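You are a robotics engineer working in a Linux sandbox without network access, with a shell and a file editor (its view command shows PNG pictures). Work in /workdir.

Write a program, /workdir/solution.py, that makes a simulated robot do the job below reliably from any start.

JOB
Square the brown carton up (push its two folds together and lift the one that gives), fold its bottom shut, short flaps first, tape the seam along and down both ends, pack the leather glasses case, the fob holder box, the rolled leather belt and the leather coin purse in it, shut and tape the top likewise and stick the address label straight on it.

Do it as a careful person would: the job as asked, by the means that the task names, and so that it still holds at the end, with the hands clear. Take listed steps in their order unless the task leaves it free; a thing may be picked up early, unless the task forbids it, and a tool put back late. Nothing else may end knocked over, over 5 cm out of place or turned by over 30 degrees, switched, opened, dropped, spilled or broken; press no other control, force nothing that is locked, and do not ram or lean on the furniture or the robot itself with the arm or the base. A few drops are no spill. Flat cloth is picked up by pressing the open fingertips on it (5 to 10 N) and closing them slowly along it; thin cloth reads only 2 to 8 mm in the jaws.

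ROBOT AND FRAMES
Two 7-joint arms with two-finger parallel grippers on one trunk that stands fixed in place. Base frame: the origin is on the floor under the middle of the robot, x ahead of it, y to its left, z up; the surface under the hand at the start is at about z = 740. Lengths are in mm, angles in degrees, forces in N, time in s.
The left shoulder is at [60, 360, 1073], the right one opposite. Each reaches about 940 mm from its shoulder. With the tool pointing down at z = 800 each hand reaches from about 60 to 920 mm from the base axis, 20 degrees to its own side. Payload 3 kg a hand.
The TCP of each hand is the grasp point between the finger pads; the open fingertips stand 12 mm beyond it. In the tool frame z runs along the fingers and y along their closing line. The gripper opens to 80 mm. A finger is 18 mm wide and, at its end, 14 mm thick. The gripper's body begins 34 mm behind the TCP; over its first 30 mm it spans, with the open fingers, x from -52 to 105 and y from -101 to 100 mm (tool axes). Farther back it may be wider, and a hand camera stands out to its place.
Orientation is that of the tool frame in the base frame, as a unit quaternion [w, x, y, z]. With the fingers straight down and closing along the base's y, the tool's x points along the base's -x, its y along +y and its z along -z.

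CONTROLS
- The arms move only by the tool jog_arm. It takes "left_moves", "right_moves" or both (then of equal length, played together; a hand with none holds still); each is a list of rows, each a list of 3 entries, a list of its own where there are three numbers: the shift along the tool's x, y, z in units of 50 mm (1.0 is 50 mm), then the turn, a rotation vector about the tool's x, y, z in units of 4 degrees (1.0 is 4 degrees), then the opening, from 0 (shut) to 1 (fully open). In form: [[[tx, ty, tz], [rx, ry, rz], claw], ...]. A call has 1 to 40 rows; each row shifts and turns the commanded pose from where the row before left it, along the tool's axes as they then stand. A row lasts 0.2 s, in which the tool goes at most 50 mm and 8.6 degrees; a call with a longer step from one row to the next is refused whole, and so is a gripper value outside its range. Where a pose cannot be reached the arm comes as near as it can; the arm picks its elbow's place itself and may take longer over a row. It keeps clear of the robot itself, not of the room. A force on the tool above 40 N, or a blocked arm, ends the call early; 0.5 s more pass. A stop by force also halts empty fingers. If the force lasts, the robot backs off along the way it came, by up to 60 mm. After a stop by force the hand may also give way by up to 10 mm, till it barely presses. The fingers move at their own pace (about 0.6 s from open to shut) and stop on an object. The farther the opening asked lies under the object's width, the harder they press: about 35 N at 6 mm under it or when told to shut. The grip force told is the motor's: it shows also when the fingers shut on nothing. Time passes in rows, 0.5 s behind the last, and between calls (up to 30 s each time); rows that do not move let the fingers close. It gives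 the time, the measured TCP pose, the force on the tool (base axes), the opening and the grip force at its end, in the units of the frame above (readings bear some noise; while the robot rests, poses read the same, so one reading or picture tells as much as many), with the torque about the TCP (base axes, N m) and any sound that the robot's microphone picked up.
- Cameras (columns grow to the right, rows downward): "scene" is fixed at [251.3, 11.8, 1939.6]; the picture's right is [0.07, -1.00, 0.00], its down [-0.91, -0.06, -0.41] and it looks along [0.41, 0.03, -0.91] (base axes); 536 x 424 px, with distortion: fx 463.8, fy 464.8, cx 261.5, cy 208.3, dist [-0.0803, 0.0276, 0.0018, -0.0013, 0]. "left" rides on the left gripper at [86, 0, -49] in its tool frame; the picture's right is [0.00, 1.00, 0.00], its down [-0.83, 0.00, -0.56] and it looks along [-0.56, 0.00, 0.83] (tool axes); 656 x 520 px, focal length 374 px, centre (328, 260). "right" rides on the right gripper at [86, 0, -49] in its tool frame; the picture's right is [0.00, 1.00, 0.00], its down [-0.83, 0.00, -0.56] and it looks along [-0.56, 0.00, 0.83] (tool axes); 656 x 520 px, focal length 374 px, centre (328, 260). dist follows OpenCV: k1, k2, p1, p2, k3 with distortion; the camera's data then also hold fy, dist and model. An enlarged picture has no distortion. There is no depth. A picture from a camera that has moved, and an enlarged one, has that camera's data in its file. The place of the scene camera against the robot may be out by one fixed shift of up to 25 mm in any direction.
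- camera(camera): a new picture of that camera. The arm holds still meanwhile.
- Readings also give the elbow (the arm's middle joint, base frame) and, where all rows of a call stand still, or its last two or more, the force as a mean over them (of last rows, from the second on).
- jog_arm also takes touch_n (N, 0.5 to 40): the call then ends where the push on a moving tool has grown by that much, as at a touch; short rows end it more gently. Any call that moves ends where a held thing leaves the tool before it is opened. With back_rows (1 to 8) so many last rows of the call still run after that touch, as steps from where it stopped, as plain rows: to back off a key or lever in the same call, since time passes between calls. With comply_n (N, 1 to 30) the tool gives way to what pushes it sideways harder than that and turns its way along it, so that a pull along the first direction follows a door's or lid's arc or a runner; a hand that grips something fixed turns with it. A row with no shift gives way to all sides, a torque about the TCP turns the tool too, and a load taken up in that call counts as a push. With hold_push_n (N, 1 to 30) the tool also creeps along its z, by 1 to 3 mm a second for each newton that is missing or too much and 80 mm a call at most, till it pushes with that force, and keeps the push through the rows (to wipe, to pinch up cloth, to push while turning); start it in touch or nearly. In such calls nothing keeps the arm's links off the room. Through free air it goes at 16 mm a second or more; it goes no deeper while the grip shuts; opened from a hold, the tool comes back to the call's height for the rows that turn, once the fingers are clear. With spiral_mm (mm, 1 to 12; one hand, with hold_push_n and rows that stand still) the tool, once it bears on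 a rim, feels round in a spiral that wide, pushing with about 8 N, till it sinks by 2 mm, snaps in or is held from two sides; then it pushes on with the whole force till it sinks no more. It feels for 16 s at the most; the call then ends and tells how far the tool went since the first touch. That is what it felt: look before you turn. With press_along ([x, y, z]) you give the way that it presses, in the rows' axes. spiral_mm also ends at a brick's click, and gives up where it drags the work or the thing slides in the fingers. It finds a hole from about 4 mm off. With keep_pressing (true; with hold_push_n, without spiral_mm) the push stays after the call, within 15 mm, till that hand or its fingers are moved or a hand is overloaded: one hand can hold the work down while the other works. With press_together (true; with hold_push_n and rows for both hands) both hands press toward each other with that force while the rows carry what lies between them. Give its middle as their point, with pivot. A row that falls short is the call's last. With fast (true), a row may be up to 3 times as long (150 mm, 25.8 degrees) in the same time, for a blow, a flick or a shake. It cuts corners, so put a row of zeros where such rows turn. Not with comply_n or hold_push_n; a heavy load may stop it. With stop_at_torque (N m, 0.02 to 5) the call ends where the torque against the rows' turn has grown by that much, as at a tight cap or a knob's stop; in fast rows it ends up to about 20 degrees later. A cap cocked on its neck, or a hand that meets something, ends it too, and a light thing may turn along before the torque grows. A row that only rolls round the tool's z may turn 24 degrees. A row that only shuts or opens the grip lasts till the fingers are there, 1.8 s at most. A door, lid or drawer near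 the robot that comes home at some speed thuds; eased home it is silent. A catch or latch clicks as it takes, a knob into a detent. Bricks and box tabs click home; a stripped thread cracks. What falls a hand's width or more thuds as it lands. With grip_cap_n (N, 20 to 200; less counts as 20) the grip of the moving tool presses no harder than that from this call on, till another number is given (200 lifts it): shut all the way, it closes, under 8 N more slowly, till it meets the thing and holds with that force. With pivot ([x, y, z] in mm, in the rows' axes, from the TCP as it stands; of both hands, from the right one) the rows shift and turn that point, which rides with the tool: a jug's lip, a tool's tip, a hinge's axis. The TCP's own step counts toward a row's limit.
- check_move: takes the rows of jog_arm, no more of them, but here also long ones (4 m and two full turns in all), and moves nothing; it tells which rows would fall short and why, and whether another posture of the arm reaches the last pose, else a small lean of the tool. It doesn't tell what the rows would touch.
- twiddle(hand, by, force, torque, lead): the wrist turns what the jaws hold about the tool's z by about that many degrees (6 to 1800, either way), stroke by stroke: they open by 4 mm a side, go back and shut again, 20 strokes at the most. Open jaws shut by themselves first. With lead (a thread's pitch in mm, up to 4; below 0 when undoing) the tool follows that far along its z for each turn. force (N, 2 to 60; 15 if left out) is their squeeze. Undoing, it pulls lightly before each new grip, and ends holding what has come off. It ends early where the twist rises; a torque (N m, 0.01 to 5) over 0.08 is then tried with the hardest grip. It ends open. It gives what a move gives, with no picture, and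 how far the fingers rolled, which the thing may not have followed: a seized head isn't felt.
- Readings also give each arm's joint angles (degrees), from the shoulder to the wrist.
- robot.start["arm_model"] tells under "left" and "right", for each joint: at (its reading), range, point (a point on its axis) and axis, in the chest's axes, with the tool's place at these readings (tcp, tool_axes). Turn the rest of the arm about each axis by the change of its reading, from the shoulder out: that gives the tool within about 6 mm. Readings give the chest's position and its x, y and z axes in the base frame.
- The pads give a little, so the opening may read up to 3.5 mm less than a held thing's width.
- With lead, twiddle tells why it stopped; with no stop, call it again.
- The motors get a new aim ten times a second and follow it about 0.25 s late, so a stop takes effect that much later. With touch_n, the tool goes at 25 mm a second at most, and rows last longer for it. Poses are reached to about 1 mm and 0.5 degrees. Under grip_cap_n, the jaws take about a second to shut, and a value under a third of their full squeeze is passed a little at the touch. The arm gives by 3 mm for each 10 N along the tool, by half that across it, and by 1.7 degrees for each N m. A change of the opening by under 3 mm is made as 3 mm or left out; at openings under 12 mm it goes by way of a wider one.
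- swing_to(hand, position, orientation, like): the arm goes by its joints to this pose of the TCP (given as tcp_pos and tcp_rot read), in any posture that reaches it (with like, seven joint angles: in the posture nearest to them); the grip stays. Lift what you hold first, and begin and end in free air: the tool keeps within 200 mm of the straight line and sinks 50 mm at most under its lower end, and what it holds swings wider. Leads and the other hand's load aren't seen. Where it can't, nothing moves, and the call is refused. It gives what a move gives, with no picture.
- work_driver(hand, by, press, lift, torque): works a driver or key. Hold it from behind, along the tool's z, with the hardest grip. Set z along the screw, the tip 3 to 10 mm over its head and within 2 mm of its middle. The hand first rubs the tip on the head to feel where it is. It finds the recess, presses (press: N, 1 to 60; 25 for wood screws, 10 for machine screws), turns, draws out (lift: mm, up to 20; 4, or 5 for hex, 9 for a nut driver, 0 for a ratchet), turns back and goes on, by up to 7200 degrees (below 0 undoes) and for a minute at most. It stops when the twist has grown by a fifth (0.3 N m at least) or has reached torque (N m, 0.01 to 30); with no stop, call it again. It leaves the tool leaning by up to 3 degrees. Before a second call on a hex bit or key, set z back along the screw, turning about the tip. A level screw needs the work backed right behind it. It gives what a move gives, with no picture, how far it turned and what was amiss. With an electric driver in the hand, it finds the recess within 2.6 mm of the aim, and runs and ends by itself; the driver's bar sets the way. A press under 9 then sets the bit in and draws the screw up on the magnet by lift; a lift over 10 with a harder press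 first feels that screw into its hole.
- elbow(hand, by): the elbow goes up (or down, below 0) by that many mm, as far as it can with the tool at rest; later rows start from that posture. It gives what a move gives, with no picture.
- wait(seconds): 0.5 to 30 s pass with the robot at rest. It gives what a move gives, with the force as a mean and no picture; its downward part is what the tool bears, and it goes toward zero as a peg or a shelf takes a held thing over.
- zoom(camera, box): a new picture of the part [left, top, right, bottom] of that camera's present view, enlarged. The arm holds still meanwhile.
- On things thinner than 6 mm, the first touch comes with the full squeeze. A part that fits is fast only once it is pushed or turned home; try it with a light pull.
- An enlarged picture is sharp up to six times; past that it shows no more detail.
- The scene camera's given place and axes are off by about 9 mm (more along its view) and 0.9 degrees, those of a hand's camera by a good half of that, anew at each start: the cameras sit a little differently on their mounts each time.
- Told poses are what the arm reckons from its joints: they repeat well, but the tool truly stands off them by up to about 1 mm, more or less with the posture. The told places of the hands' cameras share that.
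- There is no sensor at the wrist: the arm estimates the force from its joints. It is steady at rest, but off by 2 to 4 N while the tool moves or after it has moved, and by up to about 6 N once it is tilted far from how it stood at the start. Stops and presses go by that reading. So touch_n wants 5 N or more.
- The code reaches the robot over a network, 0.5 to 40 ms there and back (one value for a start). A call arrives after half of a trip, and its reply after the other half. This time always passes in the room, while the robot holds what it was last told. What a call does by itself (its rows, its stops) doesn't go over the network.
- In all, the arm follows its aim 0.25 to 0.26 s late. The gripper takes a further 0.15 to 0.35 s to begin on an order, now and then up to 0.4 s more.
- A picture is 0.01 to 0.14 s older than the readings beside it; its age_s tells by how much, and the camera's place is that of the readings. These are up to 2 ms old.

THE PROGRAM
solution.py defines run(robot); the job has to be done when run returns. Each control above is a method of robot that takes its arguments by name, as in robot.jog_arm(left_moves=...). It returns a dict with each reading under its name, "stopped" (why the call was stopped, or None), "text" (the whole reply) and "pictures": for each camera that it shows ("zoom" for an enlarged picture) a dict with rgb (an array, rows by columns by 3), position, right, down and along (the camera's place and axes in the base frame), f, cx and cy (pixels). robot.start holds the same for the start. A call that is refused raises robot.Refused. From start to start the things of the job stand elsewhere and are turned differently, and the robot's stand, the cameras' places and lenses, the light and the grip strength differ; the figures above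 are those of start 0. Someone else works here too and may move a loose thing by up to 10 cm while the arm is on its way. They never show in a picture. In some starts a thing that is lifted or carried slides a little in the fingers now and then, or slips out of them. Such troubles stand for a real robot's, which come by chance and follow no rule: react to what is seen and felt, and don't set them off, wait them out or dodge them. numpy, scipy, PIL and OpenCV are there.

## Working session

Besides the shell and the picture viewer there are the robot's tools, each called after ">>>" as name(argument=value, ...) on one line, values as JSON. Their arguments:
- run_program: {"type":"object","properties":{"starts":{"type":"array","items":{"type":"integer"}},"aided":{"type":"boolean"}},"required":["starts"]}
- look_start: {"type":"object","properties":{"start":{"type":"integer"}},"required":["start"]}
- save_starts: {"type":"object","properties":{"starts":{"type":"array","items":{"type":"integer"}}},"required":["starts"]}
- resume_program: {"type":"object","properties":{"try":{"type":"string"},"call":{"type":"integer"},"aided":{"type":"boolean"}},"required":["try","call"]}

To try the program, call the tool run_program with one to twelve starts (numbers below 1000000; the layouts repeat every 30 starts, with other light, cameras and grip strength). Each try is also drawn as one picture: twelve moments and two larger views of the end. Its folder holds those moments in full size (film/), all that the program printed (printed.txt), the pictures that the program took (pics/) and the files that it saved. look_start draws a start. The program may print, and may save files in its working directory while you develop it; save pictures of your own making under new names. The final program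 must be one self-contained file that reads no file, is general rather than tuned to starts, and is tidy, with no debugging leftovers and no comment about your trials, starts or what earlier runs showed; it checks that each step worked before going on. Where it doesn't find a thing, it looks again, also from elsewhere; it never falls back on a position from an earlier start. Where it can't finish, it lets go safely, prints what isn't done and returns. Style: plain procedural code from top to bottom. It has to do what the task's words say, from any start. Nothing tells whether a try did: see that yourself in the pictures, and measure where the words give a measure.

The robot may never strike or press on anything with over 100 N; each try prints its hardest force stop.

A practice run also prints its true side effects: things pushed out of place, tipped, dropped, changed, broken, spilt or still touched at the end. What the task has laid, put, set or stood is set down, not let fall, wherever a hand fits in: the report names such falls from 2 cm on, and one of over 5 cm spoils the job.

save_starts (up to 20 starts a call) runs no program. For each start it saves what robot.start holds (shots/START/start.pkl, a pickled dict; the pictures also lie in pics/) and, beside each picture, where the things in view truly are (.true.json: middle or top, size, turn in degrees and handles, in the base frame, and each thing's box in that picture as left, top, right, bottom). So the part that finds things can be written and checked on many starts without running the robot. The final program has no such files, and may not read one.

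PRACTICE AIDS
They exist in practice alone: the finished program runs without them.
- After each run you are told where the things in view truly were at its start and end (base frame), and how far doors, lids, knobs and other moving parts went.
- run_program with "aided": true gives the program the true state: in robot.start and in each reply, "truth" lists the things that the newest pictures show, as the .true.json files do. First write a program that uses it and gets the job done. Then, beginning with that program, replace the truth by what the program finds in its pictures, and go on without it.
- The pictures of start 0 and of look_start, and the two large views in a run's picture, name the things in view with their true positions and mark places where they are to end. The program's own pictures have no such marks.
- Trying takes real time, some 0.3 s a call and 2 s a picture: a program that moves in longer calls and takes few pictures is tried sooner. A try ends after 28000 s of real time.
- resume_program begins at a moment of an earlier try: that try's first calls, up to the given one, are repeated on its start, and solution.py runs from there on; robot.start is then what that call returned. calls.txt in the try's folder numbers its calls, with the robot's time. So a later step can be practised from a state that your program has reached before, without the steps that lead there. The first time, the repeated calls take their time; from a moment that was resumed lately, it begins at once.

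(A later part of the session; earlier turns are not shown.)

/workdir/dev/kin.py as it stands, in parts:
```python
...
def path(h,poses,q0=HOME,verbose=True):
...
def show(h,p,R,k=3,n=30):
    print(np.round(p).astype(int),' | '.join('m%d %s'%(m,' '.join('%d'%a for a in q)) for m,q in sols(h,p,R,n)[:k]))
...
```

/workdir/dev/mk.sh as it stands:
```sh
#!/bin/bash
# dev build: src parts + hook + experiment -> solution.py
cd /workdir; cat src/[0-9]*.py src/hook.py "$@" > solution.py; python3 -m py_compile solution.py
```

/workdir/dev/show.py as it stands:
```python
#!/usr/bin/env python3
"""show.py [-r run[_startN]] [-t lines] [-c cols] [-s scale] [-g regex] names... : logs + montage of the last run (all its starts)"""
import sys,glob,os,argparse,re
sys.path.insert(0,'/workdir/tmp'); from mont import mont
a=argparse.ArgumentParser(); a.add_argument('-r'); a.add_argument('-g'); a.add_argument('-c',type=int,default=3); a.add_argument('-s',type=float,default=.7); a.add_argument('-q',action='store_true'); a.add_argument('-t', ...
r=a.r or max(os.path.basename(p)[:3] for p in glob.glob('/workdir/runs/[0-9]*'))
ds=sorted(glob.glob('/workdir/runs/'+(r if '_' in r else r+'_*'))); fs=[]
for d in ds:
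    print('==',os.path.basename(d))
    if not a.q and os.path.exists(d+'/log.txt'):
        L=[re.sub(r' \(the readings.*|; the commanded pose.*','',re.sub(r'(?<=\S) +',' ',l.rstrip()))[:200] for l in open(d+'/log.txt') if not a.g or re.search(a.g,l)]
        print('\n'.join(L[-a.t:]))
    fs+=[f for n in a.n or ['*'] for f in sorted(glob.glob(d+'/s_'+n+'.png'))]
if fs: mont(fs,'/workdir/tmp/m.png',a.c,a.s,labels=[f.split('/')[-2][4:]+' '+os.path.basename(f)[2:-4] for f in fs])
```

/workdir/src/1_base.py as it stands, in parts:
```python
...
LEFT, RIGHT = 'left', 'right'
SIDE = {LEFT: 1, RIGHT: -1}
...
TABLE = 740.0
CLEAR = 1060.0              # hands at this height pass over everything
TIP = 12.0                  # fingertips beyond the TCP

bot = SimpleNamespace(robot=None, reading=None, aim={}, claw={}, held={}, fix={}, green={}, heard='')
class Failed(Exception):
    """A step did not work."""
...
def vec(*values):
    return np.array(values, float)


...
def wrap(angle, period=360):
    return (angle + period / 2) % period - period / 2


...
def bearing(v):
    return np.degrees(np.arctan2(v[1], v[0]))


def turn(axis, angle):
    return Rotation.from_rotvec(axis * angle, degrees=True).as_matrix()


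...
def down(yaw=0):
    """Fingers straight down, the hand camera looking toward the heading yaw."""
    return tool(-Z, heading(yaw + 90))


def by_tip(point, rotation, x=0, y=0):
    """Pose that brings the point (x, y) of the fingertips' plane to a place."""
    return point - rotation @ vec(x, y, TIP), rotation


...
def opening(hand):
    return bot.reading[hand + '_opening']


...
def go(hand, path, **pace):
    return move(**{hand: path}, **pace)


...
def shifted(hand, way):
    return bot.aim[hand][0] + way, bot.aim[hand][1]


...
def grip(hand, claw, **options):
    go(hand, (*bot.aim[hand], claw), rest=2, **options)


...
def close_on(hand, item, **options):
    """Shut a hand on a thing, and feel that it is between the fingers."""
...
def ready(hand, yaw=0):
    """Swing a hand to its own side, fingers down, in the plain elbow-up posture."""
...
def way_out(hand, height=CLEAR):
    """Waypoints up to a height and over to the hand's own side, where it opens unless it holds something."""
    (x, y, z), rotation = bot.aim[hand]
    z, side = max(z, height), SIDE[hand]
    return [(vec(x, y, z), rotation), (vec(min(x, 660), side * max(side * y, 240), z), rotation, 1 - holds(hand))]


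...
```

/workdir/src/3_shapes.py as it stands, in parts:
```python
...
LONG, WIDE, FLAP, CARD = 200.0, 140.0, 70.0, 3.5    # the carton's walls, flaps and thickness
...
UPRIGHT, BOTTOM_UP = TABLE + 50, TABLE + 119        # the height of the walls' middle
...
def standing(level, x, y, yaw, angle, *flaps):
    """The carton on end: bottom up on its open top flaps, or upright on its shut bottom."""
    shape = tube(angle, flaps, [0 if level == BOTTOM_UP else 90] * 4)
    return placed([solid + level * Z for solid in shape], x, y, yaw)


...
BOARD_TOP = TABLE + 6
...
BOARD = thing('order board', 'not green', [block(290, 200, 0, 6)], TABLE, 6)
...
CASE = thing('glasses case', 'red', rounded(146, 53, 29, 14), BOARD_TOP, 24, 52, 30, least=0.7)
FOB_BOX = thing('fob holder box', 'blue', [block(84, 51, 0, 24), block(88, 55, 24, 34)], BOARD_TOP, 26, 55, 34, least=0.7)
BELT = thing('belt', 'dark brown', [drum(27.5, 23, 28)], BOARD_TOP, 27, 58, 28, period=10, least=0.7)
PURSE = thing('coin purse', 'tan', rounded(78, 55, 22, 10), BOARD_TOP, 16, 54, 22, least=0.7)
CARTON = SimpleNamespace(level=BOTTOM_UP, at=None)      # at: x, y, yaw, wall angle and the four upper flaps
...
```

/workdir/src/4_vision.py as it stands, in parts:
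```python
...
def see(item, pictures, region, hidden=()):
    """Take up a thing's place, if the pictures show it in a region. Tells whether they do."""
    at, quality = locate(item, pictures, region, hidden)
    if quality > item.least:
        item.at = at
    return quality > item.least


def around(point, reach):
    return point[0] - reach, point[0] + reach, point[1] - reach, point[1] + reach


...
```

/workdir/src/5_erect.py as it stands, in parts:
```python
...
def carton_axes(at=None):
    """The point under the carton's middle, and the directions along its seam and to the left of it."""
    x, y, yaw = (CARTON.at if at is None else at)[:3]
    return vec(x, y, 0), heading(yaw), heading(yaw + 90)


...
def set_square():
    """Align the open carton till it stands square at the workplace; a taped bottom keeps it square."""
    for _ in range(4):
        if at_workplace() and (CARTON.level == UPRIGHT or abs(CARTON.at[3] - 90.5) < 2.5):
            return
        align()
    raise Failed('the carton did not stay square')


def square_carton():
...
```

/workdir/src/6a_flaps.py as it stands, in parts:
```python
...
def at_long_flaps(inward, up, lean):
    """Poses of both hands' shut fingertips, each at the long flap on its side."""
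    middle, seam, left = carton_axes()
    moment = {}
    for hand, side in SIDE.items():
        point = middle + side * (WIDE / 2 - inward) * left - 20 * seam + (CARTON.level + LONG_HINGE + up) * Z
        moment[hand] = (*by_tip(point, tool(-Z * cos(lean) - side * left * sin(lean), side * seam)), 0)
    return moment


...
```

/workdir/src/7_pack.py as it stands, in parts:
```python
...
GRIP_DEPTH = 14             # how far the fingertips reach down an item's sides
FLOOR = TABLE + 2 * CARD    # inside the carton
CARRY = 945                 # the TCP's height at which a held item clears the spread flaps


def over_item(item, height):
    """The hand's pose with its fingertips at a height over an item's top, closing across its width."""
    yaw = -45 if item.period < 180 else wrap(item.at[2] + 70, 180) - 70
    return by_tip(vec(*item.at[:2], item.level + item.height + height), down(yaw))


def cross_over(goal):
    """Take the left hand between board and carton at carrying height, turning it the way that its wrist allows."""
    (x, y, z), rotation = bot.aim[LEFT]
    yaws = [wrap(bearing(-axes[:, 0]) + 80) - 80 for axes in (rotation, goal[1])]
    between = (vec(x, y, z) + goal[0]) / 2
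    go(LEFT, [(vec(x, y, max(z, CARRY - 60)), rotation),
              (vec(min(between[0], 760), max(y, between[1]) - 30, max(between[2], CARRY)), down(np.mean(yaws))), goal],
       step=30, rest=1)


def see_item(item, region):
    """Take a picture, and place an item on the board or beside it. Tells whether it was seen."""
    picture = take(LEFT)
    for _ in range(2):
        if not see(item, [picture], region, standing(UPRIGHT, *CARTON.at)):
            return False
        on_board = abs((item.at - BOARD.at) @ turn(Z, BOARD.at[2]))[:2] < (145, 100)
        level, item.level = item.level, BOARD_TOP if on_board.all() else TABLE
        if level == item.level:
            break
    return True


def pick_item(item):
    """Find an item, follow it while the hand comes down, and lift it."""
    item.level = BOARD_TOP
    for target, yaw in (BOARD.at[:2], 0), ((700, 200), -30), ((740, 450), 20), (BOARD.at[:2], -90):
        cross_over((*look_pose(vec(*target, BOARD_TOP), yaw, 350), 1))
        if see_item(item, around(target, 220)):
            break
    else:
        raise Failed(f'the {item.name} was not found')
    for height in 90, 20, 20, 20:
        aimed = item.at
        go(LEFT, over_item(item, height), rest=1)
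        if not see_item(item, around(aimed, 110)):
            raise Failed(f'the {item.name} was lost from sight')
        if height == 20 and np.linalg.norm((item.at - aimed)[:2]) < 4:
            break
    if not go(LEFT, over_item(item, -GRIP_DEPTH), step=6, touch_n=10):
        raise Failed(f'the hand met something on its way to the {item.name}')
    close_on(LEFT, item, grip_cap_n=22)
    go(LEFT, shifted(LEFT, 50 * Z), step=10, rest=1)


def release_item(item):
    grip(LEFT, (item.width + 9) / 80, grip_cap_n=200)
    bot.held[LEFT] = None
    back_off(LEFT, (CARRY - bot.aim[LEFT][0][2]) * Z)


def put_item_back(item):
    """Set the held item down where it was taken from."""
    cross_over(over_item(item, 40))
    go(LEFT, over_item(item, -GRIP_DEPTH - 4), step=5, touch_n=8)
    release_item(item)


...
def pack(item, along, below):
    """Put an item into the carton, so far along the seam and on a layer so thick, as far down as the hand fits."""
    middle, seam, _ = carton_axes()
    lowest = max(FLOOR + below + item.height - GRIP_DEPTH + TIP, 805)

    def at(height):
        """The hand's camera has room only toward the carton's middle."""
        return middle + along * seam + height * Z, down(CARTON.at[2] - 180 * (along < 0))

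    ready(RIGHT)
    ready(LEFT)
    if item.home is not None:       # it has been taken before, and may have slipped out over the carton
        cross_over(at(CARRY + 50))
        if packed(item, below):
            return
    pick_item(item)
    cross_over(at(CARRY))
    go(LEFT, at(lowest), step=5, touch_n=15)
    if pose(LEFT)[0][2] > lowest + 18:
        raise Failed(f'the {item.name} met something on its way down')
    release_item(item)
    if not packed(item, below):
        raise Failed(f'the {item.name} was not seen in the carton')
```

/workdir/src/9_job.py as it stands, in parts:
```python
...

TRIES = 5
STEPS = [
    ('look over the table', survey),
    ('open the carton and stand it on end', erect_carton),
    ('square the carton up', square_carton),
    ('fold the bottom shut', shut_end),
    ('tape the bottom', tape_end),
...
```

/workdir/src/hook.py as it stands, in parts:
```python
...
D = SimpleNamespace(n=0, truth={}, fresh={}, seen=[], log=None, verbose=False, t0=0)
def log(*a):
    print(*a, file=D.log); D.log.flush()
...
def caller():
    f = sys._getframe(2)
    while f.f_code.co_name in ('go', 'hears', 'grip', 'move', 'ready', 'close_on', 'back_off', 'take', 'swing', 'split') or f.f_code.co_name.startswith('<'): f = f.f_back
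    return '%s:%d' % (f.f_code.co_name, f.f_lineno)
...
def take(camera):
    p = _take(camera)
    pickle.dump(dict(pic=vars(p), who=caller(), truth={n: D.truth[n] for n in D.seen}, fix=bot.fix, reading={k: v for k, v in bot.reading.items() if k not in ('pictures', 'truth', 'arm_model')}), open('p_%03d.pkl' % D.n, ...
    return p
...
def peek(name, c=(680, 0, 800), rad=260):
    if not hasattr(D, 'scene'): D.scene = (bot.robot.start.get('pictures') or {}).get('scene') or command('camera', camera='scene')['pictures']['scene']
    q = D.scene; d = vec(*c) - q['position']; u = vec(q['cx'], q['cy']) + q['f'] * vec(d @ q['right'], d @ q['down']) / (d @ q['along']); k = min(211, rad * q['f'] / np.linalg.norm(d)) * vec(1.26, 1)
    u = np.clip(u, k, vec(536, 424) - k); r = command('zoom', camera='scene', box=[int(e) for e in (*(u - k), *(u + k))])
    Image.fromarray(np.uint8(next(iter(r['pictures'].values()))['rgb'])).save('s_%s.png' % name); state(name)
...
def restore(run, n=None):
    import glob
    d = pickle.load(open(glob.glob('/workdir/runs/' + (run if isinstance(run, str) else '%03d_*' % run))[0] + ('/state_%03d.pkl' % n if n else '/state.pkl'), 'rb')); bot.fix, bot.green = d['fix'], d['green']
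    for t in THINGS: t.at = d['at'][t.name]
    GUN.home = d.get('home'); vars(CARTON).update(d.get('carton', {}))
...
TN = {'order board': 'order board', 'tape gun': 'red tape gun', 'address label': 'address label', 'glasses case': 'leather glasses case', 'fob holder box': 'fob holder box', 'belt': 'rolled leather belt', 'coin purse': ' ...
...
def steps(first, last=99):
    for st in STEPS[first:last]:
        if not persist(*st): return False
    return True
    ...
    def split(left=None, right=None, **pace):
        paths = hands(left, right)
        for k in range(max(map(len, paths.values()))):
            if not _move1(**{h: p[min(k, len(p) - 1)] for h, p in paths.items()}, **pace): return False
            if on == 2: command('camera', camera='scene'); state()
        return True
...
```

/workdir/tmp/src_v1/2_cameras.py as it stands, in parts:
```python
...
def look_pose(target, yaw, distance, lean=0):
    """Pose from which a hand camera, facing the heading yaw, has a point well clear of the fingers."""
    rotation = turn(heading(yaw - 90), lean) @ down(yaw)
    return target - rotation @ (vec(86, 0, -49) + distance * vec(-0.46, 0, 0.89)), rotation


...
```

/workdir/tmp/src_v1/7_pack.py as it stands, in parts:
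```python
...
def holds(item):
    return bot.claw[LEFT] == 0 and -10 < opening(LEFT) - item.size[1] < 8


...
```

```bash
cd /workdir && python3 - <<'E'
p='src/7_pack.py'; s=open(p).read()
a=s.index('def cross_over'); b=s.index('def see_item')
s=s[:a]+'''def turn_to(goal):
    """Take the left hand to a pose, turning it the way that its wrist allows."""
    place, rotation = bot.aim[LEFT]
    yaws = [wrap(bearing(-axes[:, 0]) + 80) - 80 for axes in (rotation, goal[1])]
    go(LEFT, [((place + goal[0]) / 2, down(np.mean(yaws))), goal], rest=1)


'''+s[b:]
s=s.replace("CARRY = 945                 # the TCP's height at which a held item clears the spread flaps\n","CARRY = 945                 # the TCP's height at which a held item clears the spread flaps\nCLEARING = 810, 150         # free table between the board and the carton's far end\n")
s=s.replace("cross_over((*look_pose(vec(*target, BOARD_TOP), yaw, 350), 1))","turn_to((*look_pose(vec(*target, BOARD_TOP), yaw, 350), 1))")
s=s.replace('''    """Set the held item down where it was taken from."""
    cross_over(over_item(item, 40))
    go(LEFT, over_item(item, -GRIP_DEPTH - 4), step=5, touch_n=8)
''','''    """Set the held item down on the free table."""
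    item.at, item.level = vec(*CLEARING, 0), TABLE
    turn_to((vec(*CLEARING, CARRY), down()))
    go(LEFT, over_item(item, 40))
    go(LEFT, over_item(item, -GRIP_DEPTH - 4), step=5, touch_n=8)
''')
s=s.replace('''        cross_over(at(CARRY + 50))
''','''        turn_to(at(CARRY + 50))
''')
s=s.replace('''    cross_over(at(CARRY))
''','''    (x, y, z), rotation = bot.aim[LEFT]
    go(LEFT, [(vec(max(x, 745), y, z), rotation), (vec(*CLEARING, z), rotation)], step=30)     # around the other items
    turn_to((vec(*CLEARING, CARRY), at(CARRY)[1]))
    go(LEFT, at(CARRY), rest=1)
''')
open(p,'w').write(s)
E
cat > dev/x5.py <<'E'
# drop items on the way from the clearing to the carton; tmp/arg: run call fractions...
def main():
    a = open('/workdir/tmp/arg').read().split(); restore(a[0], int(a[1])); fr = list(map(float, a[2:]))
    middle, seam, _ = carton_axes()
    for (name, _, item, along, below), f in zip(STEPS[6:10], fr):
        goal = middle + along * seam + CARRY * Z, down(CARTON.at[2] - 180 * (along < 0))
        ready(LEFT); pick_item(item)
        (x, y, z), rotation = bot.aim[LEFT]
        go(LEFT, [(vec(max(x, 745), y, z), rotation), (vec(*CLEARING, z), rotation)], step=30)
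        turn_to((vec(*CLEARING, CARRY), goal[1]))
        p = bot.aim[LEFT][0] + f * (goal[0] - bot.aim[LEFT][0])
        go(LEFT, (p, goal[1])); grip(LEFT, 1, grip_cap_n=200); bot.held[LEFT] = None
        go(LEFT, shifted(LEFT, 80 * Z)); ready(LEFT); peek(item.name.split()[-1], c=(700, 50, 800), rad=170)
        t = D.truth[TN[item.name]]; log('DROP', item.name, f, np.round(p), '->', t['centre'], t.get('yaw'), t.get('tilt'))
E
echo 107_start9 205 0.45 0.35 0.5 0.65 > tmp/arg; dev/mk.sh dev/x5.py
```

```text
(no output)
```

>>> resume_program(try="107_start9", call=205, aided=true)

```text
start 9: the program ran to its end; ended at 627 s after 69 calls; force stops 0; side effects: order belt was dropped, not set down; picture: runs/111_start9/film.png
truly, at the start (base frame, mm): brown carton middle [715.0, 66.0, 742.0], turned -105.0 degrees; leather glasses case middle [836.0, 332.0, 761.0], turned -88.0 degrees; brown carton inside top [674.0, 77.0, 813.0], turned -105.0 degrees; fob holder box middle [742.0, 323.0, 763.0], turned -81.0 degrees; rolled leather belt middle [642.0, 364.0, 760.0], turned 125.0 degrees; leather coin purse middle [655.0, 265.0, 757.0], turned 3.0 degrees; address label middle [791.0, -431.0, 815.0], turned -99.0 degrees; brown carton right bottom flap middle [593.0, -77.0, 744.0], turned to -0.0 degrees (shut 90.0, open 0.0); brown carton back bottom flap middle [597.0, -47.0, 751.0], turned to 0.0 degrees (shut 90.0, open 0.0); brown carton right wall middle [670.0, -98.0, 744.0], turned to 2.0 degrees (shut 90.0, open 0.0); brown carton back wall middle [678.0, -69.0, 751.0], turned to 178.0 degrees (shut 90.0, open 0.0); brown carton right top flap middle [747.0, -119.0, 744.0], turned to -0.0 degrees (shut 90.0, open 0.0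); red tape gun middle [739.0, -262.0, 769.0], turned 3.0 degrees; brown carton back top flap middle [759.0, -91.0, 751.0], turned to 0.0 degrees (shut 90.0, open 0.0); brown carton front bottom flap middle [634.0, 88.0, 742.0], turned to 0.0 degrees (shut 90.0, open 0.0); brown carton left bottom flap middle [645.0, 116.0, 748.0], turned to 0.0 degrees (shut 90.0, open 0.0)
truly, at the end (base frame, mm): brown carton middle [646.0, 17.0, 790.0], turned -11.0 degrees; leather glasses case middle [734.0, 25.0, 867.0], turned 174.0 degrees; brown carton inside top [633.0, -53.0, 748.0], turned -11.0 degrees; fob holder box middle [773.0, 167.0, 767.0], turned 81.0 degrees; rolled leather belt middle [812.0, 118.0, 754.0], turned 114.0 degrees; leather coin purse middle [728.0, 24.0, 895.0], turned -3.0 degrees; brown carton back top flap middle [621.0, -154.0, 858.0], turned to -56.5 degrees (shut 90.0, open 0.0); brown carton left top flap middle [536.0, -35.0, 870.0], turned to -0.1 degrees (shut 90.0, open 0.0); brown carton right top flap middle [736.0, -72.0, 870.0], turned to 0.2 degrees (shut 90.0, open 0.0); brown carton front top flap middle [652.0, 49.0, 853.0], turned to -65.9 degrees (shut 90.0, open 0.0); brown carton back wall middle [626.0, -125.0, 790.0], turned to 92.8 degrees (shut 90.0, open 0.0); brown carton left wall middle [536.0, -35.0, 790.0], turned to 87.2 degrees (shut 90.0, open 0.0); brown carton right wall middle [736.0, -73.0, 790.0], turned to 87.2 degrees (shut 90.0, open 0.0); brown carton back bottom flap middle [633.0, -90.0, 742.0], turned to 90.2 degrees (shut 90.0, open 0.0); brown carton left bottom flap middle [571.0, -40.0, 746.0], turned to 89.9 degrees (shut 90.0, open 0.0); brown carton right bottom flap middle [701.0, -68.0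, 746.0], turned to 89.9 degrees (shut 90.0, open 0.0)
truly, parts that move: brown carton right bottom flap turns from 90 (shut) to 0 (open) degrees: -0 at the start, -0 to 118.5 on the way, 89.9 at the end; brown carton back bottom flap turns from 90 (shut) to 0 (open) degrees: 0 at the start, -6.6 to 90.3 on the way, 90.2 at the end; brown carton right wall turns from 90 (shut) to 0 (open) degrees: 2 at the start, 2 to 135 on the way, 87.2 at the end; brown carton back wall turns from 90 (shut) to 0 (open) degrees: 178 at the start, 45 to 178 on the way, 92.8 at the end; brown carton right top flap turns from 90 (shut) to 0 (open) degrees: -0 at the start, -0 to 0.3 on the way, 0.2 at the end; brown carton back top flap turns from 90 (shut) to 0 (open) degrees: 0 at the start, -113.8 to 2.5 on the way, -56.5 at the end; brown carton front bottom flap turns from 90 (shut) to 0 (open) degrees: 0 at the start, -6.4 to 90.3 on the way, 90.2 at the end; brown carton left bottom flap turns from 90 (shut) to 0 (open) degrees: 0 at the start, 0 to 118.6 on the way, 89.9 at the end
```

```bash
cd /workdir && python3 dev/show.py -g 'DROP|FAIL|!|real' -c 4 -s 0.7
```

```text
== 111_start9
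DROP glasses case 0.45 [735. 67. 945.] -> [731.0, 56.0, 870.0] -177.0 29
  ! 32 ['heard: thud']
DROP fob holder box 0.35 [738. 86. 945.] -> [751.0, 241.0, 773.0] 152.0 87
  ! 49 ['heard: thud']
DROP belt 0.5 [749. 58. 945.] -> [801.0, 136.0, 754.0] 101.0 180
DROP coin purse 0.65 [733. 30. 945.] -> [728.0, 24.0, 895.0] -3.0 24
real s 129 robot s 627 calls 69
```

View /workdir/tmp/m.png

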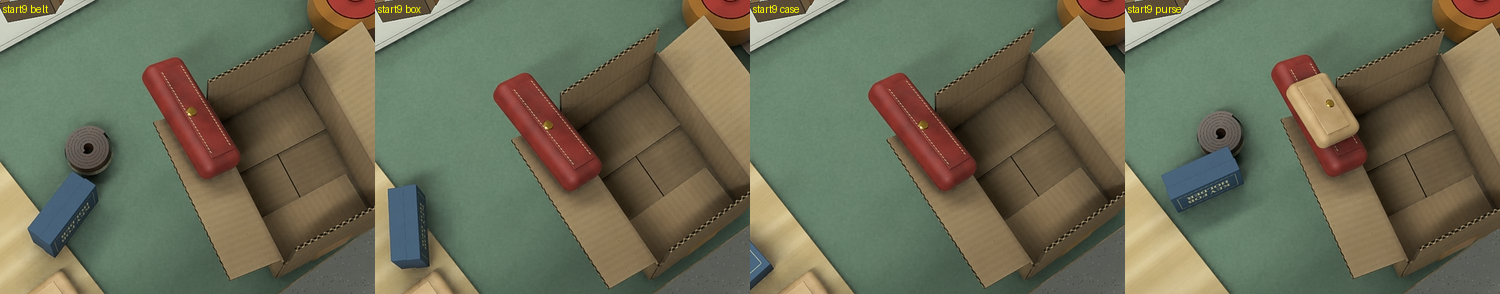

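```bash
cd /workdir && python3 - <<'E'
p='src/7_pack.py'; s=open(p).read()
a=s.index('def over_item'); b=s.index('def release_item')
s=s[:a]+'''def over_item(item, height):
    """The hand's pose with its fingertips at a height over an item's top, closing across its width."""
    yaw = -90 if item.period < 180 else wrap(item.at[2] + 70, 180) - 70
    return by_tip(vec(*item.at[:2], item.level + item.height + height), down(yaw))


def turn_to(goal):
    """Take the left hand to a pose, turning it the way that its wrist allows."""
    place, rotation = bot.aim[LEFT]
    yaws = [wrap(bearing(-axes[:, 0]) + 80) - 80 for axes in (rotation, goal[1])]
    go(LEFT, [((place + goal[0]) / 2, down(np.mean(yaws))), goal], rest=1)


def see_item(item, region):
    """Take a picture, and place an item on the flap, the board or the table. Tells whether it was seen."""
    picture = take(LEFT)
    if item.level == ON_FLAP:
        return see(item, [picture], region)
    for _ in range(2):
        if not see(item, [picture], region, standing(UPRIGHT, *CARTON.at)):
            return False
        on_board = abs((item.at - BOARD.at) @ turn(Z, BOARD.at[2]))[:2] < (145, 100)
        level, item.level = item.level, BOARD_TOP if on_board.all() else TABLE
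        if level == item.level:
            break
    return True


def find_item(item):
    """Look for an item on the board, and then wherever it may have been moved or have fallen."""
    x, y = CARTON.at[:2]
    for target, yaw, reach in (((*BOARD.at[:2], BOARD_TOP), 0, 220), ((x + 30, y + 100, ON_FLAP), -90, 90),
                               ((730, 170, TABLE), -60, 200), ((740, 450, TABLE), 20, 220), ((850, 60, TABLE), -90, 200)):
        item.level = target[2]
        turn_to((*look_pose(vec(*target), yaw, 300 if item.level == ON_FLAP else 350), 1))
        if see_item(item, around(target, reach)):
            return
    raise Failed(f'the {item.name} was not found')


def pick_item(item):
    """Follow an item while the hand comes down, and lift it. One that stands on its side is tipped over."""
    for height in 90, 20, 20, 20:
        aimed = item.at
        turn_to(over_item(item, height))
        if not see_item(item, around(aimed, 110)):
            raise Failed(f'the {item.name} was lost from sight')
        if height == 20 and np.linalg.norm((item.at - aimed)[:2]) < 4:
            break
    go(LEFT, over_item(item, -GRIP_DEPTH - 12 * (item.level == ON_FLAP)), step=6, touch_n=10)
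    close_on(LEFT, item, grip_cap_n=22)
    if opening(LEFT) < item.width - 12 and item.level < ON_FLAP:
        place, rotation = over_item(item, 10)
        across = rotation[:, 1] * np.sign(rotation[:2, 1] @ (vec(790, 260) - place[:2]))
        grip(LEFT, 1)
        go(LEFT, [(place, rotation), (place + 60 * across, rotation), (place + 60 * across + 60 * Z, rotation)], step=8)
        raise Failed(f'the {item.name} stood on its side')
    go(LEFT, shifted(LEFT, 50 * Z), step=10, rest=1)


'''+s[b:]
s=s.replace("CLEARING = 810, 150 ","ON_FLAP = TABLE + 113       # where an item rests that has fallen on a spread flap\nCLEARING = 810, 150 ")
s=s.replace('''    pick_item(item)
    (x, y, z), rotation = bot.aim[LEFT]
    go(LEFT, [(vec(max(x, 745), y, z), rotation), (vec(*CLEARING, z), rotation)], step=30)     # around the other items
    turn_to((vec(*CLEARING, CARRY), at(CARRY)[1]))
''','''    find_item(item)
    pick_item(item)
    (x, y, z), rotation = bot.aim[LEFT]
    lane = vec(max(x, 745), y, z), vec(*CLEARING, max(z, 865))      # around the other items
    go(LEFT, [(place, rotation) for place in lane], step=30)
    turn_to((vec(*CLEARING, CARRY), at(CARRY)[1]))
''')
open(p,'w').write(s)
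p='src/4_vision.py'; s=open(p).read()
s=s.replace('''    if quality > item.least:
        item.at = at
    return quality > item.least
''','''    seen = quality > item.least and region[0] < at[0] < region[1] and region[2] < at[1] < region[3]
    if seen:
        item.at = at
    return seen
''')
open(p,'w').write(s)
p='src/9_job.py'; s=open(p).read()
s=s.replace("TRIES = 5","TRIES = 8")
open(p,'w').write(s)
E
cat > dev/x5.py <<'E'
# drop each item once on the way from the clearing to the carton; tmp/arg: run call fractions...
_go = go
def go(hand, path, **pace):
    if caller().startswith('pack') and pace == dict(rest=1) and holds(LEFT) and D.fr.get(bot.held[LEFT].name):
        item = bot.held[LEFT]; f = D.fr.pop(item.name)
        p = bot.aim[LEFT][0] + f * (path[0] - bot.aim[LEFT][0])
        _go(LEFT, (p, path[1])); _go(LEFT, (p, path[1], 1), rest=2, grip_cap_n=200); _go(LEFT, (p + 30 * Z, path[1], 0), rest=3)
        D.dropped = item, f
        raise Failed('dropped')
    return _go(hand, path, **pace)
_find_standing2 = find_standing
def find_standing(*a):
    _find_standing2(*a)
    if getattr(D, 'dropped', None):
        item, f = D.dropped; D.dropped = None; peek('d' + item.name.split()[-1], c=(700, 50, 800), rad=170)
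        t = D.truth[TN[item.name]]; log('DROP', item.name, f, '->', t['centre'], t.get('yaw'), t.get('tilt'))
def main():
    a = open('/workdir/tmp/arg').read().split(); restore(a[0], int(a[1])); D.fr = {st[2].name: float(f) for st, f in zip(STEPS[6:10], a[2:])}
    steps(6, 6 + len(a[2:])); ready(LEFT); peek('dz', c=(700, 50, 800), rad=170)
    for it in CASE, FOB_BOX, BELT, PURSE:
        t = D.truth.get(TN[it.name]); log('END', it.name, t['centre'], t.get('yaw'), t.get('tilt'))
E
dev/mk.sh dev/x5.py
```

```text
(no output)
```

>>> resume_program(try="107_start9", call=205, aided=true)

```text
start 9: the program ran to its end; ended at 813 s after 187 calls; force stops 0; side effects: order belt was dropped, not set down; picture: runs/112_start9/film.png
truly, at the start (base frame, mm): brown carton middle [715.0, 66.0, 742.0], turned -105.0 degrees; leather glasses case middle [836.0, 332.0, 761.0], turned -88.0 degrees; brown carton inside top [674.0, 77.0, 813.0], turned -105.0 degrees; fob holder box middle [742.0, 323.0, 763.0], turned -81.0 degrees; rolled leather belt middle [642.0, 364.0, 760.0], turned 125.0 degrees; leather coin purse middle [655.0, 265.0, 757.0], turned 3.0 degrees; address label middle [791.0, -431.0, 815.0], turned -99.0 degrees; brown carton right bottom flap middle [593.0, -77.0, 744.0], turned to -0.0 degrees (shut 90.0, open 0.0); brown carton back bottom flap middle [597.0, -47.0, 751.0], turned to 0.0 degrees (shut 90.0, open 0.0); brown carton right wall middle [670.0, -98.0, 744.0], turned to 2.0 degrees (shut 90.0, open 0.0); brown carton back wall middle [678.0, -69.0, 751.0], turned to 178.0 degrees (shut 90.0, open 0.0); brown carton right top flap middle [747.0, -119.0, 744.0], turned to -0.0 degrees (shut 90.0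, open 0.0); red tape gun middle [739.0, -262.0, 769.0], turned 3.0 degrees; brown carton back top flap middle [759.0, -91.0, 751.0], turned to 0.0 degrees (shut 90.0, open 0.0); brown carton front bottom flap middle [634.0, 88.0, 742.0], turned to 0.0 degrees (shut 90.0, open 0.0); brown carton left bottom flap middle [645.0, 116.0, 748.0], turned to 0.0 degrees (shut 90.0, open 0.0)
truly, at the end (base frame, mm): brown carton middle [648.0, 28.0, 790.0], turned -1.0 degrees; leather glasses case middle [639.0, -42.0, 762.0], turned 0.0 degrees; fob holder box middle [603.0, -42.0, 794.0], turned -2.0 degrees; rolled leather belt middle [824.0, 47.0, 754.0], turned -61.0 degrees; leather coin purse middle [655.0, 266.0, 757.0], turned 4.0 degrees; address label middle [791.0, -431.0, 815.0], turned -99.0 degrees; order board middle [742.0, 325.0, 743.0], turned -84.0 degrees; brown carton back top flap middle [650.0, -145.0, 858.0], turned to -56.8 degrees (shut 90.0, open 0.0); brown carton front top flap middle [649.0, 58.0, 857.0], turned to -57.4 degrees (shut 90.0, open 0.0)
truly, parts that move: brown carton right bottom flap turns from 90 (shut) to 0 (open) degrees: -0 at the start, -0 to 118.5 on the way, 89.9 at the end; brown carton back bottom flap turns from 90 (shut) to 0 (open) degrees: 0 at the start, -6.6 to 90.3 on the way, 90.2 at the end; brown carton right wall turns from 90 (shut) to 0 (open) degrees: 2 at the start, 2 to 135 on the way, 87.2 at the end; brown carton back wall turns from 90 (shut) to 0 (open) degrees: 178 at the start, 45 to 178 on the way, 92.8 at the end; brown carton right top flap turns from 90 (shut) to 0 (open) degrees: -0 at the start, -1.5 to 0.9 on the way, -1.5 at the end; brown carton back top flap turns from 90 (shut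) to 0 (open) degrees: 0 at the start, -113.8 to 2.5 on the way, -56.8 at the end; brown carton front bottom flap turns from 90 (shut) to 0 (open) degrees: 0 at the start, -6.4 to 90.3 on the way, 90.2 at the end; brown carton left bottom flap turns from 90 (shut) to 0 (open) degrees: 0 at the start, 0 to 118.6 on the way, 89.9 at the end
While trying to pack the glasses case: dropped
While trying to pack the fob holder box: dropped
While trying to pack the belt: dropped
While trying to pack the belt: a pose was out of reach
While trying to pack the belt: a pose was out of reach
While trying to pack the belt: a pose was out of reach
While trying to pack the belt: a pose was out of reach
While trying to pack the belt: a pose was out of reach
While trying to pack the belt: a pose was out of reach
While trying to pack the belt: a pose was out of reach
```

```bash
cd /workdir && python3 dev/show.py -t 100 -g 'DROP|FAIL|!|real|RETRY|END|STAGE|see.*(case|box|belt|purse)' -c 5 -s 0.55 'd*' | cut -c1-120
```

```text
== 112_start9
  see 4 glasses case [836.7 333. -88.2] q1.6 err [ 0.7 1. -0.2]
  see 6 glasses case [836.7 333.1 -87.7] q1.8 err [0.7 1.1 0.3]
  see 8 glasses case [836.7 333.8 -87.7] q1.7 err [0.7 1.8 0.3]
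RETRY 16 While trying to pack the glasses case: dropped
DROP glasses case 0.45 -> [732.0, 56.0, 870.0] -177.0 28
  see 32 glasses case [820.5 -61.9 0. ] q0.0 err [ 88.5 -117.9 -3. ]
  see 32 glasses case [820.5 -61.9 0. ] q0.0 err [ 88.5 -117.9 -3. ]
  see 34 glasses case [546.2 200. -90. ] q0.0 err [-185.8 144. 87. ]
  see 36 glasses case [734.4 55.4 1.5] q1.0 err [ 2.4 -0.6 -1.5]
  see 38 glasses case [732.4 57.6 3.4] q1.5 err [0.4 1.6 0.4]
  see 40 glasses case [731.5 58.3 3.2] q1.5 err [-0.5 2.3 0.2]
  see 50 glasses case [638.3 -41.2 0.1] q1.7 err [-0.7 0.8 0.1]
STAGE 50 pack the glasses case True
  see 54 fob holder box [743.5 324.3 -78.5] q1.5 err [1.5 1.3 2.5]
  see 56 fob holder box [742.3 324.3 -80.5] q1.7 err [0.3 1.3 0.5]
  see 58 fob holder box [741.9 324.7 -80.3] q1.7 err [-0.1 1.7 0.7]
  ! 65 ['heard: thud']
RETRY 66 While trying to pack the fob holder box: dropped
DROP fob holder box 0.35 -> [733.0, 188.0, 757.0] -165.0 180
  see 81 fob holder box [731.2 -23.2 -90. ] q0.0 err [ -1.8 -211.2 75. ]
  see 81 fob holder box [731.2 -32.2 -90. ] q0.0 err [ -1.8 -220.2 75. ]
  see 83 fob holder box [728.6 192.7 14.8] q1.6 err [-4.4 4.7 -0.2]
  see 83 fob holder box [731. 189.5 14.2] q1.7 err [-2. 1.5 -0.8]
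  see 85 fob holder box [731.4 188.2 14.6] q1.6 err [-1.6 0.2 -0.4]
  see 87 fob holder box [731.1 187.9 15.2] q1.5 err [-1.9 -0.1 0.2]
  see 97 fob holder box [605. -42.8 -2.3] q1.6 err [ 2. 0.2 -0.3]
STAGE 97 pack the fob holder box True
  see 101 belt [641.9 364.7 0. ] q1.6 err [-0.1 -0.3 0. ]
  see 103 belt [642.2 366.5 0. ] q1.6 err [0.2 1.5 0. ]
  see 105 belt [641.9 365.3 0. ] q1.4 err [-0.1 0.3 0. ]
RETRY 113 While trying to pack the belt: dropped
DROP belt 0.5 -> [824.0, 47.0, 754.0] -61.0 180
  see 128 belt [565.5 -60.5 0. ] q0.0 err [-258.5 -107.5 0. ]
  see 128 belt [565.5 -51.5 0. ] q0.0 err [-258.5 -98.5 0. ]
  see 130 belt [958.7 513.5 0. ] q0.0 err [134.7 466.5 0. ]
  see 132 belt [778.1 86.2 0. ] q0.4 err [-45.9 39.2 0. ]
  see 134 belt [824.4 46.5 0. ] q1.4 err [ 0.4 -0.5 0. ]
  ! 135 ['left hand out of reach, approached as far as the arm can: row 6 (row 6: the arm is stretched; short by 27.0 mm
  FAIL turn_to:1251 [ 16 73 18 30 -18 78 -61] [810.6 65.1 883.2] F [-1.3 -0.5 -0.6]
RETRY 135 While trying to pack the belt: a pose was out of reach
  ! 138 ['left hand out of reach, approached as far as the arm can: row 1 (row 1: the arm is stretched; short by 19.0 mm
  FAIL retreat:271 [ 19 71 10 26 -9 83 -64] [809.1 66.3 931.3] F [-1. -1.1 0.8]
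  ! 141 ['left hand out of reach, approached as far as the arm can: row 1 (row 1: the arm is stretched; short by 22.0 mm
  FAIL withdraw:258 [ 21 65 2 34 -2 81 -65] [ -6 -22 -2 139 -1 63 -8] [807.8 67. 953.3] [ 479.8 -420. 1090.3] F [-0.1 -1
RETRY 141 While trying to pack the belt: a pose was out of reach
  ! 143 ['left hand out of reach, approached as far as the arm can: row 3 (row 3: the arm is stretched; short by 14.0 mm
  FAIL retreat:269 [ 21 69 2 22 -2 88 -65] [805.6 67.7 979.6] F [-1.1 -1.5 0.6]
  ! 144 ['left hand out of reach, approached as far as the arm can: row 1 (row 1: the arm is stretched; short by 10.0 mm
  FAIL retreat:271 [ 21 66 2 26 -2 88 -65] [802.9 69.2 995.7] F [0.2 0.2 0.2]
  ! 147 ['left hand out of reach, approached as far as the arm can: row 1 (row 1: the arm is stretched; short by 22.0 mm
  FAIL withdraw:258 [ 21 65 2 25 -2 89 -65] [ -6 -24 -2 134 -1 69 -8] [ 800.6 69.3 1006.4] [ 479.8 -420. 1129.7] F [-0.2
RETRY 147 While trying to pack the belt: a pose was out of reach
  ! 149 ['left hand out of reach, approached as far as the arm can: row 2 (row 2: the arm is stretched; short by 14.0 mm
  FAIL retreat:269 [ 21 65 2 24 -2 90 -65] [ 799.2 69.9 1020.4] F [-0.2 -0.1 0.6]
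  ! 150 ['left hand out of reach, approached as far as the arm can: row 1 (row 1: the arm is stretched; short by 11.0 mm
  FAIL retreat:271 [ 21 65 2 22 -2 92 -65] [ 797.3 71.4 1028.9] F [ 0.7 -0.9 0.3]
  ! 152 ['left hand out of reach, approached as far as the arm can: row 1 (row 1: the arm is stretched; short by 21.0 mm
  FAIL withdraw:258 [ 21 62 2 26 -2 91 -65] [ -6 -24 -2 134 -1 69 -8] [ 795.4 72.4 1038.8] [ 479.8 -420. 1129.7] F [-0.5
RETRY 152 While trying to pack the belt: a pose was out of reach
  ! 154 ['left hand out of reach, approached as far as the arm can: row 1 (row 1: the arm is stretched; short by 6.0 mm 
  FAIL retreat:269 [ 21 60 2 28 -2 91 -65] [ 793.9 72.1 1046.7] F [-0.8 -1.1 -1.9]
  see 165 belt [565.4 -63.4 0. ] q0.0 err [-258.6 -110.4 0. ]
  see 165 belt [565.4 -57.4 0. ] q0.0 err [-258.6 -104.4 0. ]
  see 167 belt [961.7 513.5 0. ] q0.0 err [137.7 466.5 0. ]
  see 169 belt [776.4 86.9 0. ] q0.4 err [-47.6 39.9 0. ]
  see 171 belt [823.2 46.7 0. ] q1.4 err [-0.8 -0.3 0. ]
  ! 172 ['left hand out of reach, approached as far as the arm can: row 6 (row 6: the arm is stretched; short by 23.0 mm
  FAIL turn_to:1251 [ 18 75 16 26 -15 80 -63] [810.6 62.7 880.8] F [-1.1 0.1 -0.8]
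RETRY 172 While trying to pack the belt: a pose was out of reach
  ! 175 ['left hand out of reach, approached as far as the arm can: row 1 (row 1: the arm is stretched; short by 28.0 mm
  FAIL retreat:271 [ 18 72 12 25 -12 83 -64] [809.1 63.7 921. ] F [-0.3 -0.9 -1.1]
  ! 178 ['left hand out of reach, approached as far as the arm can: row 1 (row 1: the arm is stretched; short by 12.0 mm
  FAIL withdraw:258 [ 19 68 9 29 -8 83 -64] [ -6 -22 -2 139 -1 63 -8] [807.2 64.4 944.6] [ 479.5 -420.2 1089.9] F [ 0.9 
RETRY 178 While trying to pack the belt: a pose was out of reach
  ! 180 ['left hand out of reach, approached as far as the arm can: row 2 (row 2: the arm is stretched; short by 7.0 mm 
  FAIL retreat:269 [ 20 66 6 29 -6 84 -65] [804.3 65. 963.2] F [ 1.7 -1.7 -0.2]
  ! 181 ['left hand out of reach, approached as far as the arm can: row 2 (row 2: the arm is stretched; short by 25.0 mm
  FAIL retreat:271 [ 20 66 6 26 -6 88 -65] [802.8 66.1 987.8] F [ 0.3 1. -0.3]
  ! 184 ['left hand out of reach, approached as far as the arm can: row 1 (row 1: the arm is stretched; short by 25.0 mm
  FAIL withdraw:258 [ 20 66 6 25 -6 89 -65] [ -6 -24 -2 135 -1 69 -8] [800.5 66.7 999.5] [ 479.4 -420.2 1129.4] F [ 0.5 
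RETRY 184 While trying to pack the belt: a pose was out of reach
STAGE 185 pack the belt False
END glasses case [639.0, -42.0, 762.0] 0.0 0
END fob holder box [603.0, -42.0, 794.0] -2.0 180
END belt [824.0, 47.0, 754.0] -61.0 180
END coin purse [655.0, 266.0, 757.0] 4.0 0
real s 257 robot s 813 calls 187
```

View /workdir/tmp/m.png

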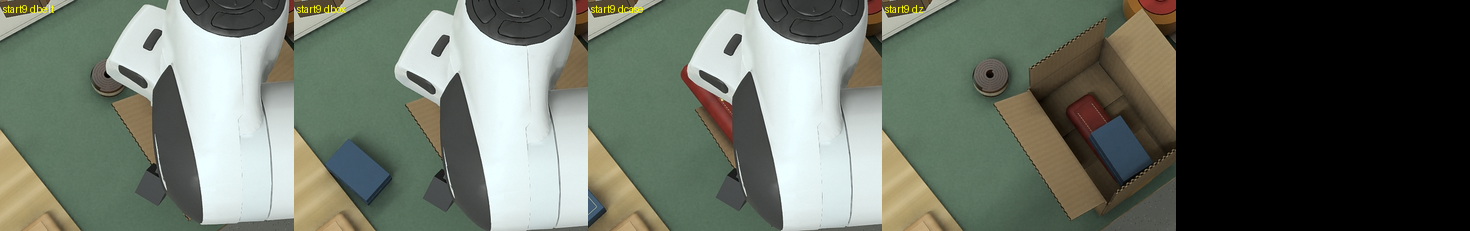

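```bash
cd /workdir && python3 - <<'E'
p='src/7_pack.py'; s=open(p).read()
s=s.replace("CLEARING = 810, 150         # free table between the board and the carton's far end","CLEARING = 790, 175         # free table between the board and the carton's far end")
s=s.replace('''def pick_item(item):
    """Follow an item while the hand comes down, and lift it. One that stands on its side is tipped over."""
    for height in 90, 20, 20, 20:
''','''def hemmed_in(item):
    """Whether the hand would meet the carton or its spread flap on its way down to an item."""
    (middle, seam, left), (place, rotation) = carton_axes(), over_item(item, 0)
    outline = place - middle + np.array([(x, y, 0) for x in (-25, 25) for y in (-100, 100)] + [(-52, 0, 0), (105, 0, 0)]) @ rotation.T
    return item.level < ON_FLAP and ((abs(outline @ seam) < LONG / 2 + 5) & (outline @ left < WIDE / 2 + 60)).any()


def drag_item(item):
    """Press the shut fingers on an item and slide it to the clearing."""
    def tip(place, up):
        return (*by_tip(vec(*place[:2], item.level + item.height + up), turn(X, -14) @ down(-90), x=9), 0)

    turn_to(tip(item.at + 25 * Y, 130))
    go(LEFT, tip(item.at, 30), step=25)
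    go(LEFT, tip(item.at, -4), step=3)
    go(LEFT, [tip(CLEARING, -4), tip(CLEARING, 60)], step=10)


def tip_over(item):
    """Open the fingers round an item that stands on its side, and push its top toward the free table."""
    place, rotation = over_item(item, 10)
    across = rotation[:, 1] * np.sign(rotation[:2, 1] @ (vec(790, 260) - place[:2]))
    grip(LEFT, 1)
    go(LEFT, [(place + way, rotation) for way in (0 * Z, 60 * across, 60 * across + 60 * Z)], step=8)


def pick_item(item):
    """Follow an item while the hand comes down, and lift it. Tells False where it had to be moved first."""
    for height in 90, 20, 20, 20:
        if hemmed_in(item):
            drag_item(item)
            return False
''')
a=s.index("        place, rotation = over_item(item, 10)\n        across"); b=s.index("def release_item")
s=s[:a]+'''        tip_over(item)
        return False
    go(LEFT, shifted(LEFT, 50 * Z), step=10, rest=1)
    return True


'''+s[b:]
s=s.replace('''    find_item(item)
    pick_item(item)
''','''    for _ in range(4):
        find_item(item)
        if pick_item(item):
            break
    else:
        raise Failed(f'the {item.name} could not be brought into reach')
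''')
s=s.replace(", ((850, 60, TABLE), -90, 200))",")")
s=s.replace("vec(*CLEARING, max(z, 865))","vec(*CLEARING, max(z, 855))")
s=s.replace("    go(LEFT, at(CARRY), rest=1)\n","    go(LEFT, [(middle + 40 * seam + 130 * left + CARRY * Z, at(CARRY)[1]), at(CARRY)], rest=1)\n").replace("middle, seam, _ = carton_axes()\n    lowest","middle, seam, left = carton_axes()\n    lowest")
open(p,'w').write(s)
p='src/1_base.py'; s=open(p).read()
s=s.replace('''    z, side = max(z, height), SIDE[hand]
    return [(vec(x, y, z), rotation), (vec(min(x, 660)''','''    z, side = max(z, height), SIDE[hand]
    x = min(x, 60 + np.sqrt(max(REACH ** 2 - (y - side * 360) ** 2, 400 ** 2)))
    return [(vec(x, y, z), rotation), (vec(min(x, 660)''')
s=s.replace("TIP = 12.0  ","REACH = 745.0               # from a shoulder, at that height\nTIP = 12.0  ")
open(p,'w').write(s)
p='dev/x5.py'; s=open(p).read()
s=s.replace('''        p = bot.aim[LEFT][0] + f * (path[0] - bot.aim[LEFT][0])
''','''        p = path[0][0] + f * (path[1][0] - path[0][0]); path = path[1]
''').replace("D.dropped = None; peek(","D.dropped = None; ready(LEFT); peek(")
open(p,'w').write(s)
E
echo 107_start9 205 -0.4 -0.15 -0.1 0.15 > tmp/arg; dev/mk.sh dev/x5.py; cat > dev/items.sh <<'E'
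python3 /workdir/dev/show.py -t 100 -g 'DROP|FAIL|!|real|RETRY|END|drag|tip_over|pick_item|see.*(case|box|belt|purse).*q(1|0.[5-9])' -c 5 -s 0.55 'd*' | cut -c1-120 | grep -v thud
E
chmod +x dev/items.sh
```

```text
(no output)
```

>>> resume_program(try="107_start9", call=205, aided=true)

```text
start 9: the program ran to its end; ended at 862 s after 202 calls; force stops 0; side effects: order fob was dropped, not set down; picture: runs/113_start9/film.png
truly, at the start (base frame, mm): brown carton middle [715.0, 66.0, 742.0], turned -105.0 degrees; leather glasses case middle [836.0, 332.0, 761.0], turned -88.0 degrees; brown carton inside top [674.0, 77.0, 813.0], turned -105.0 degrees; fob holder box middle [742.0, 323.0, 763.0], turned -81.0 degrees; rolled leather belt middle [642.0, 364.0, 760.0], turned 125.0 degrees; leather coin purse middle [655.0, 265.0, 757.0], turned 3.0 degrees; address label middle [791.0, -431.0, 815.0], turned -99.0 degrees; brown carton right bottom flap middle [593.0, -77.0, 744.0], turned to -0.0 degrees (shut 90.0, open 0.0); brown carton back bottom flap middle [597.0, -47.0, 751.0], turned to 0.0 degrees (shut 90.0, open 0.0); brown carton right wall middle [670.0, -98.0, 744.0], turned to 2.0 degrees (shut 90.0, open 0.0); brown carton back wall middle [678.0, -69.0, 751.0], turned to 178.0 degrees (shut 90.0, open 0.0); brown carton right top flap middle [747.0, -119.0, 744.0], turned to -0.0 degrees (shut 90.0, open 0.0); red tape gun middle [739.0, -262.0, 769.0], turned 3.0 degrees; brown carton back top flap middle [759.0, -91.0, 751.0], turned to 0.0 degrees (shut 90.0, open 0.0); brown carton front bottom flap middle [634.0, 88.0, 742.0], turned to 0.0 degrees (shut 90.0, open 0.0); brown carton left bottom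 flap middle [645.0, 116.0, 748.0], turned to 0.0 degrees (shut 90.0, open 0.0)
truly, at the end (base frame, mm): brown carton middle [648.0, 37.0, 790.0], turned 0.0 degrees; leather glasses case middle [645.0, -36.0, 762.0], turned 0.0 degrees; brown carton inside top [648.0, -35.0, 748.0], turned 0.0 degrees; fob holder box middle [706.0, 230.0, 773.0], turned -171.0 degrees; rolled leather belt middle [642.0, 364.0, 760.0], turned 125.0 degrees; leather coin purse middle [654.0, 269.0, 757.0], turned 4.0 degrees; address label middle [791.0, -431.0, 815.0], turned -99.0 degrees; brown carton back top flap middle [654.0, -137.0, 857.0], turned to -57.0 degrees (shut 90.0, open 0.0); order board middle [742.0, 323.0, 743.0], turned -85.0 degrees; brown carton left top flap middle [549.0, -35.0, 870.0], turned to -0.1 degrees (shut 90.0, open 0.0); red tape gun middle [741.0, -263.0, 769.0], turned 2.0 degrees; brown carton front top flap middle [648.0, 67.0, 857.0], turned to -57.4 degrees (shut 90.0, open 0.0); label feeder middle [817.0, -435.0, 777.0], turned -99.0 degrees; brown carton back wall middle [654.0, -107.0, 790.0], turned to 92.8 degrees (shut 90.0, open 0.0)
truly, parts that move: brown carton right bottom flap turns from 90 (shut) to 0 (open) degrees: -0 at the start, -0 to 89.9 on the way, 89.9 at the end; brown carton back bottom flap turns from 90 (shut) to 0 (open) degrees: 0 at the start, 0 to 90.2 on the way, 90.2 at the end; brown carton right wall turns from 90 (shut) to 0 (open) degrees: 2 at the start, 2 to 87.2 on the way, 87.2 at the end; brown carton back wall turns from 90 (shut) to 0 (open) degrees: 178 at the start, 92.8 to 178 on the way, 92.8 at the end; brown carton right top flap turns from 90 (shut) to 0 (open) degrees: -0 at the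 start, -1.5 to 0.3 on the way, -1.5 at the end; brown carton back top flap turns from 90 (shut) to 0 (open) degrees: 0 at the start, -68.1 to 0 on the way, -57 at the end; brown carton front bottom flap turns from 90 (shut) to 0 (open) degrees: 0 at the start, 0 to 90.2 on the way, 90.2 at the end; brown carton left bottom flap turns from 90 (shut) to 0 (open) degrees: 0 at the start, 0 to 89.9 on the way, 89.9 at the end
While trying to pack the glasses case: dropped
While trying to pack the fob holder box: dropped
While trying to pack the fob holder box: the fob holder box was lost from sight
While trying to pack the fob holder box: the fob holder box was lost from sight
While trying to pack the fob holder box: the fob holder box was lost from sight
While trying to pack the fob holder box: the fob holder box was lost from sight
While trying to pack the fob holder box: the fob holder box was lost from sight
While trying to pack the fob holder box: the fob holder box was lost from sight
While trying to pack the fob holder box: the fob holder box was lost from sight
```

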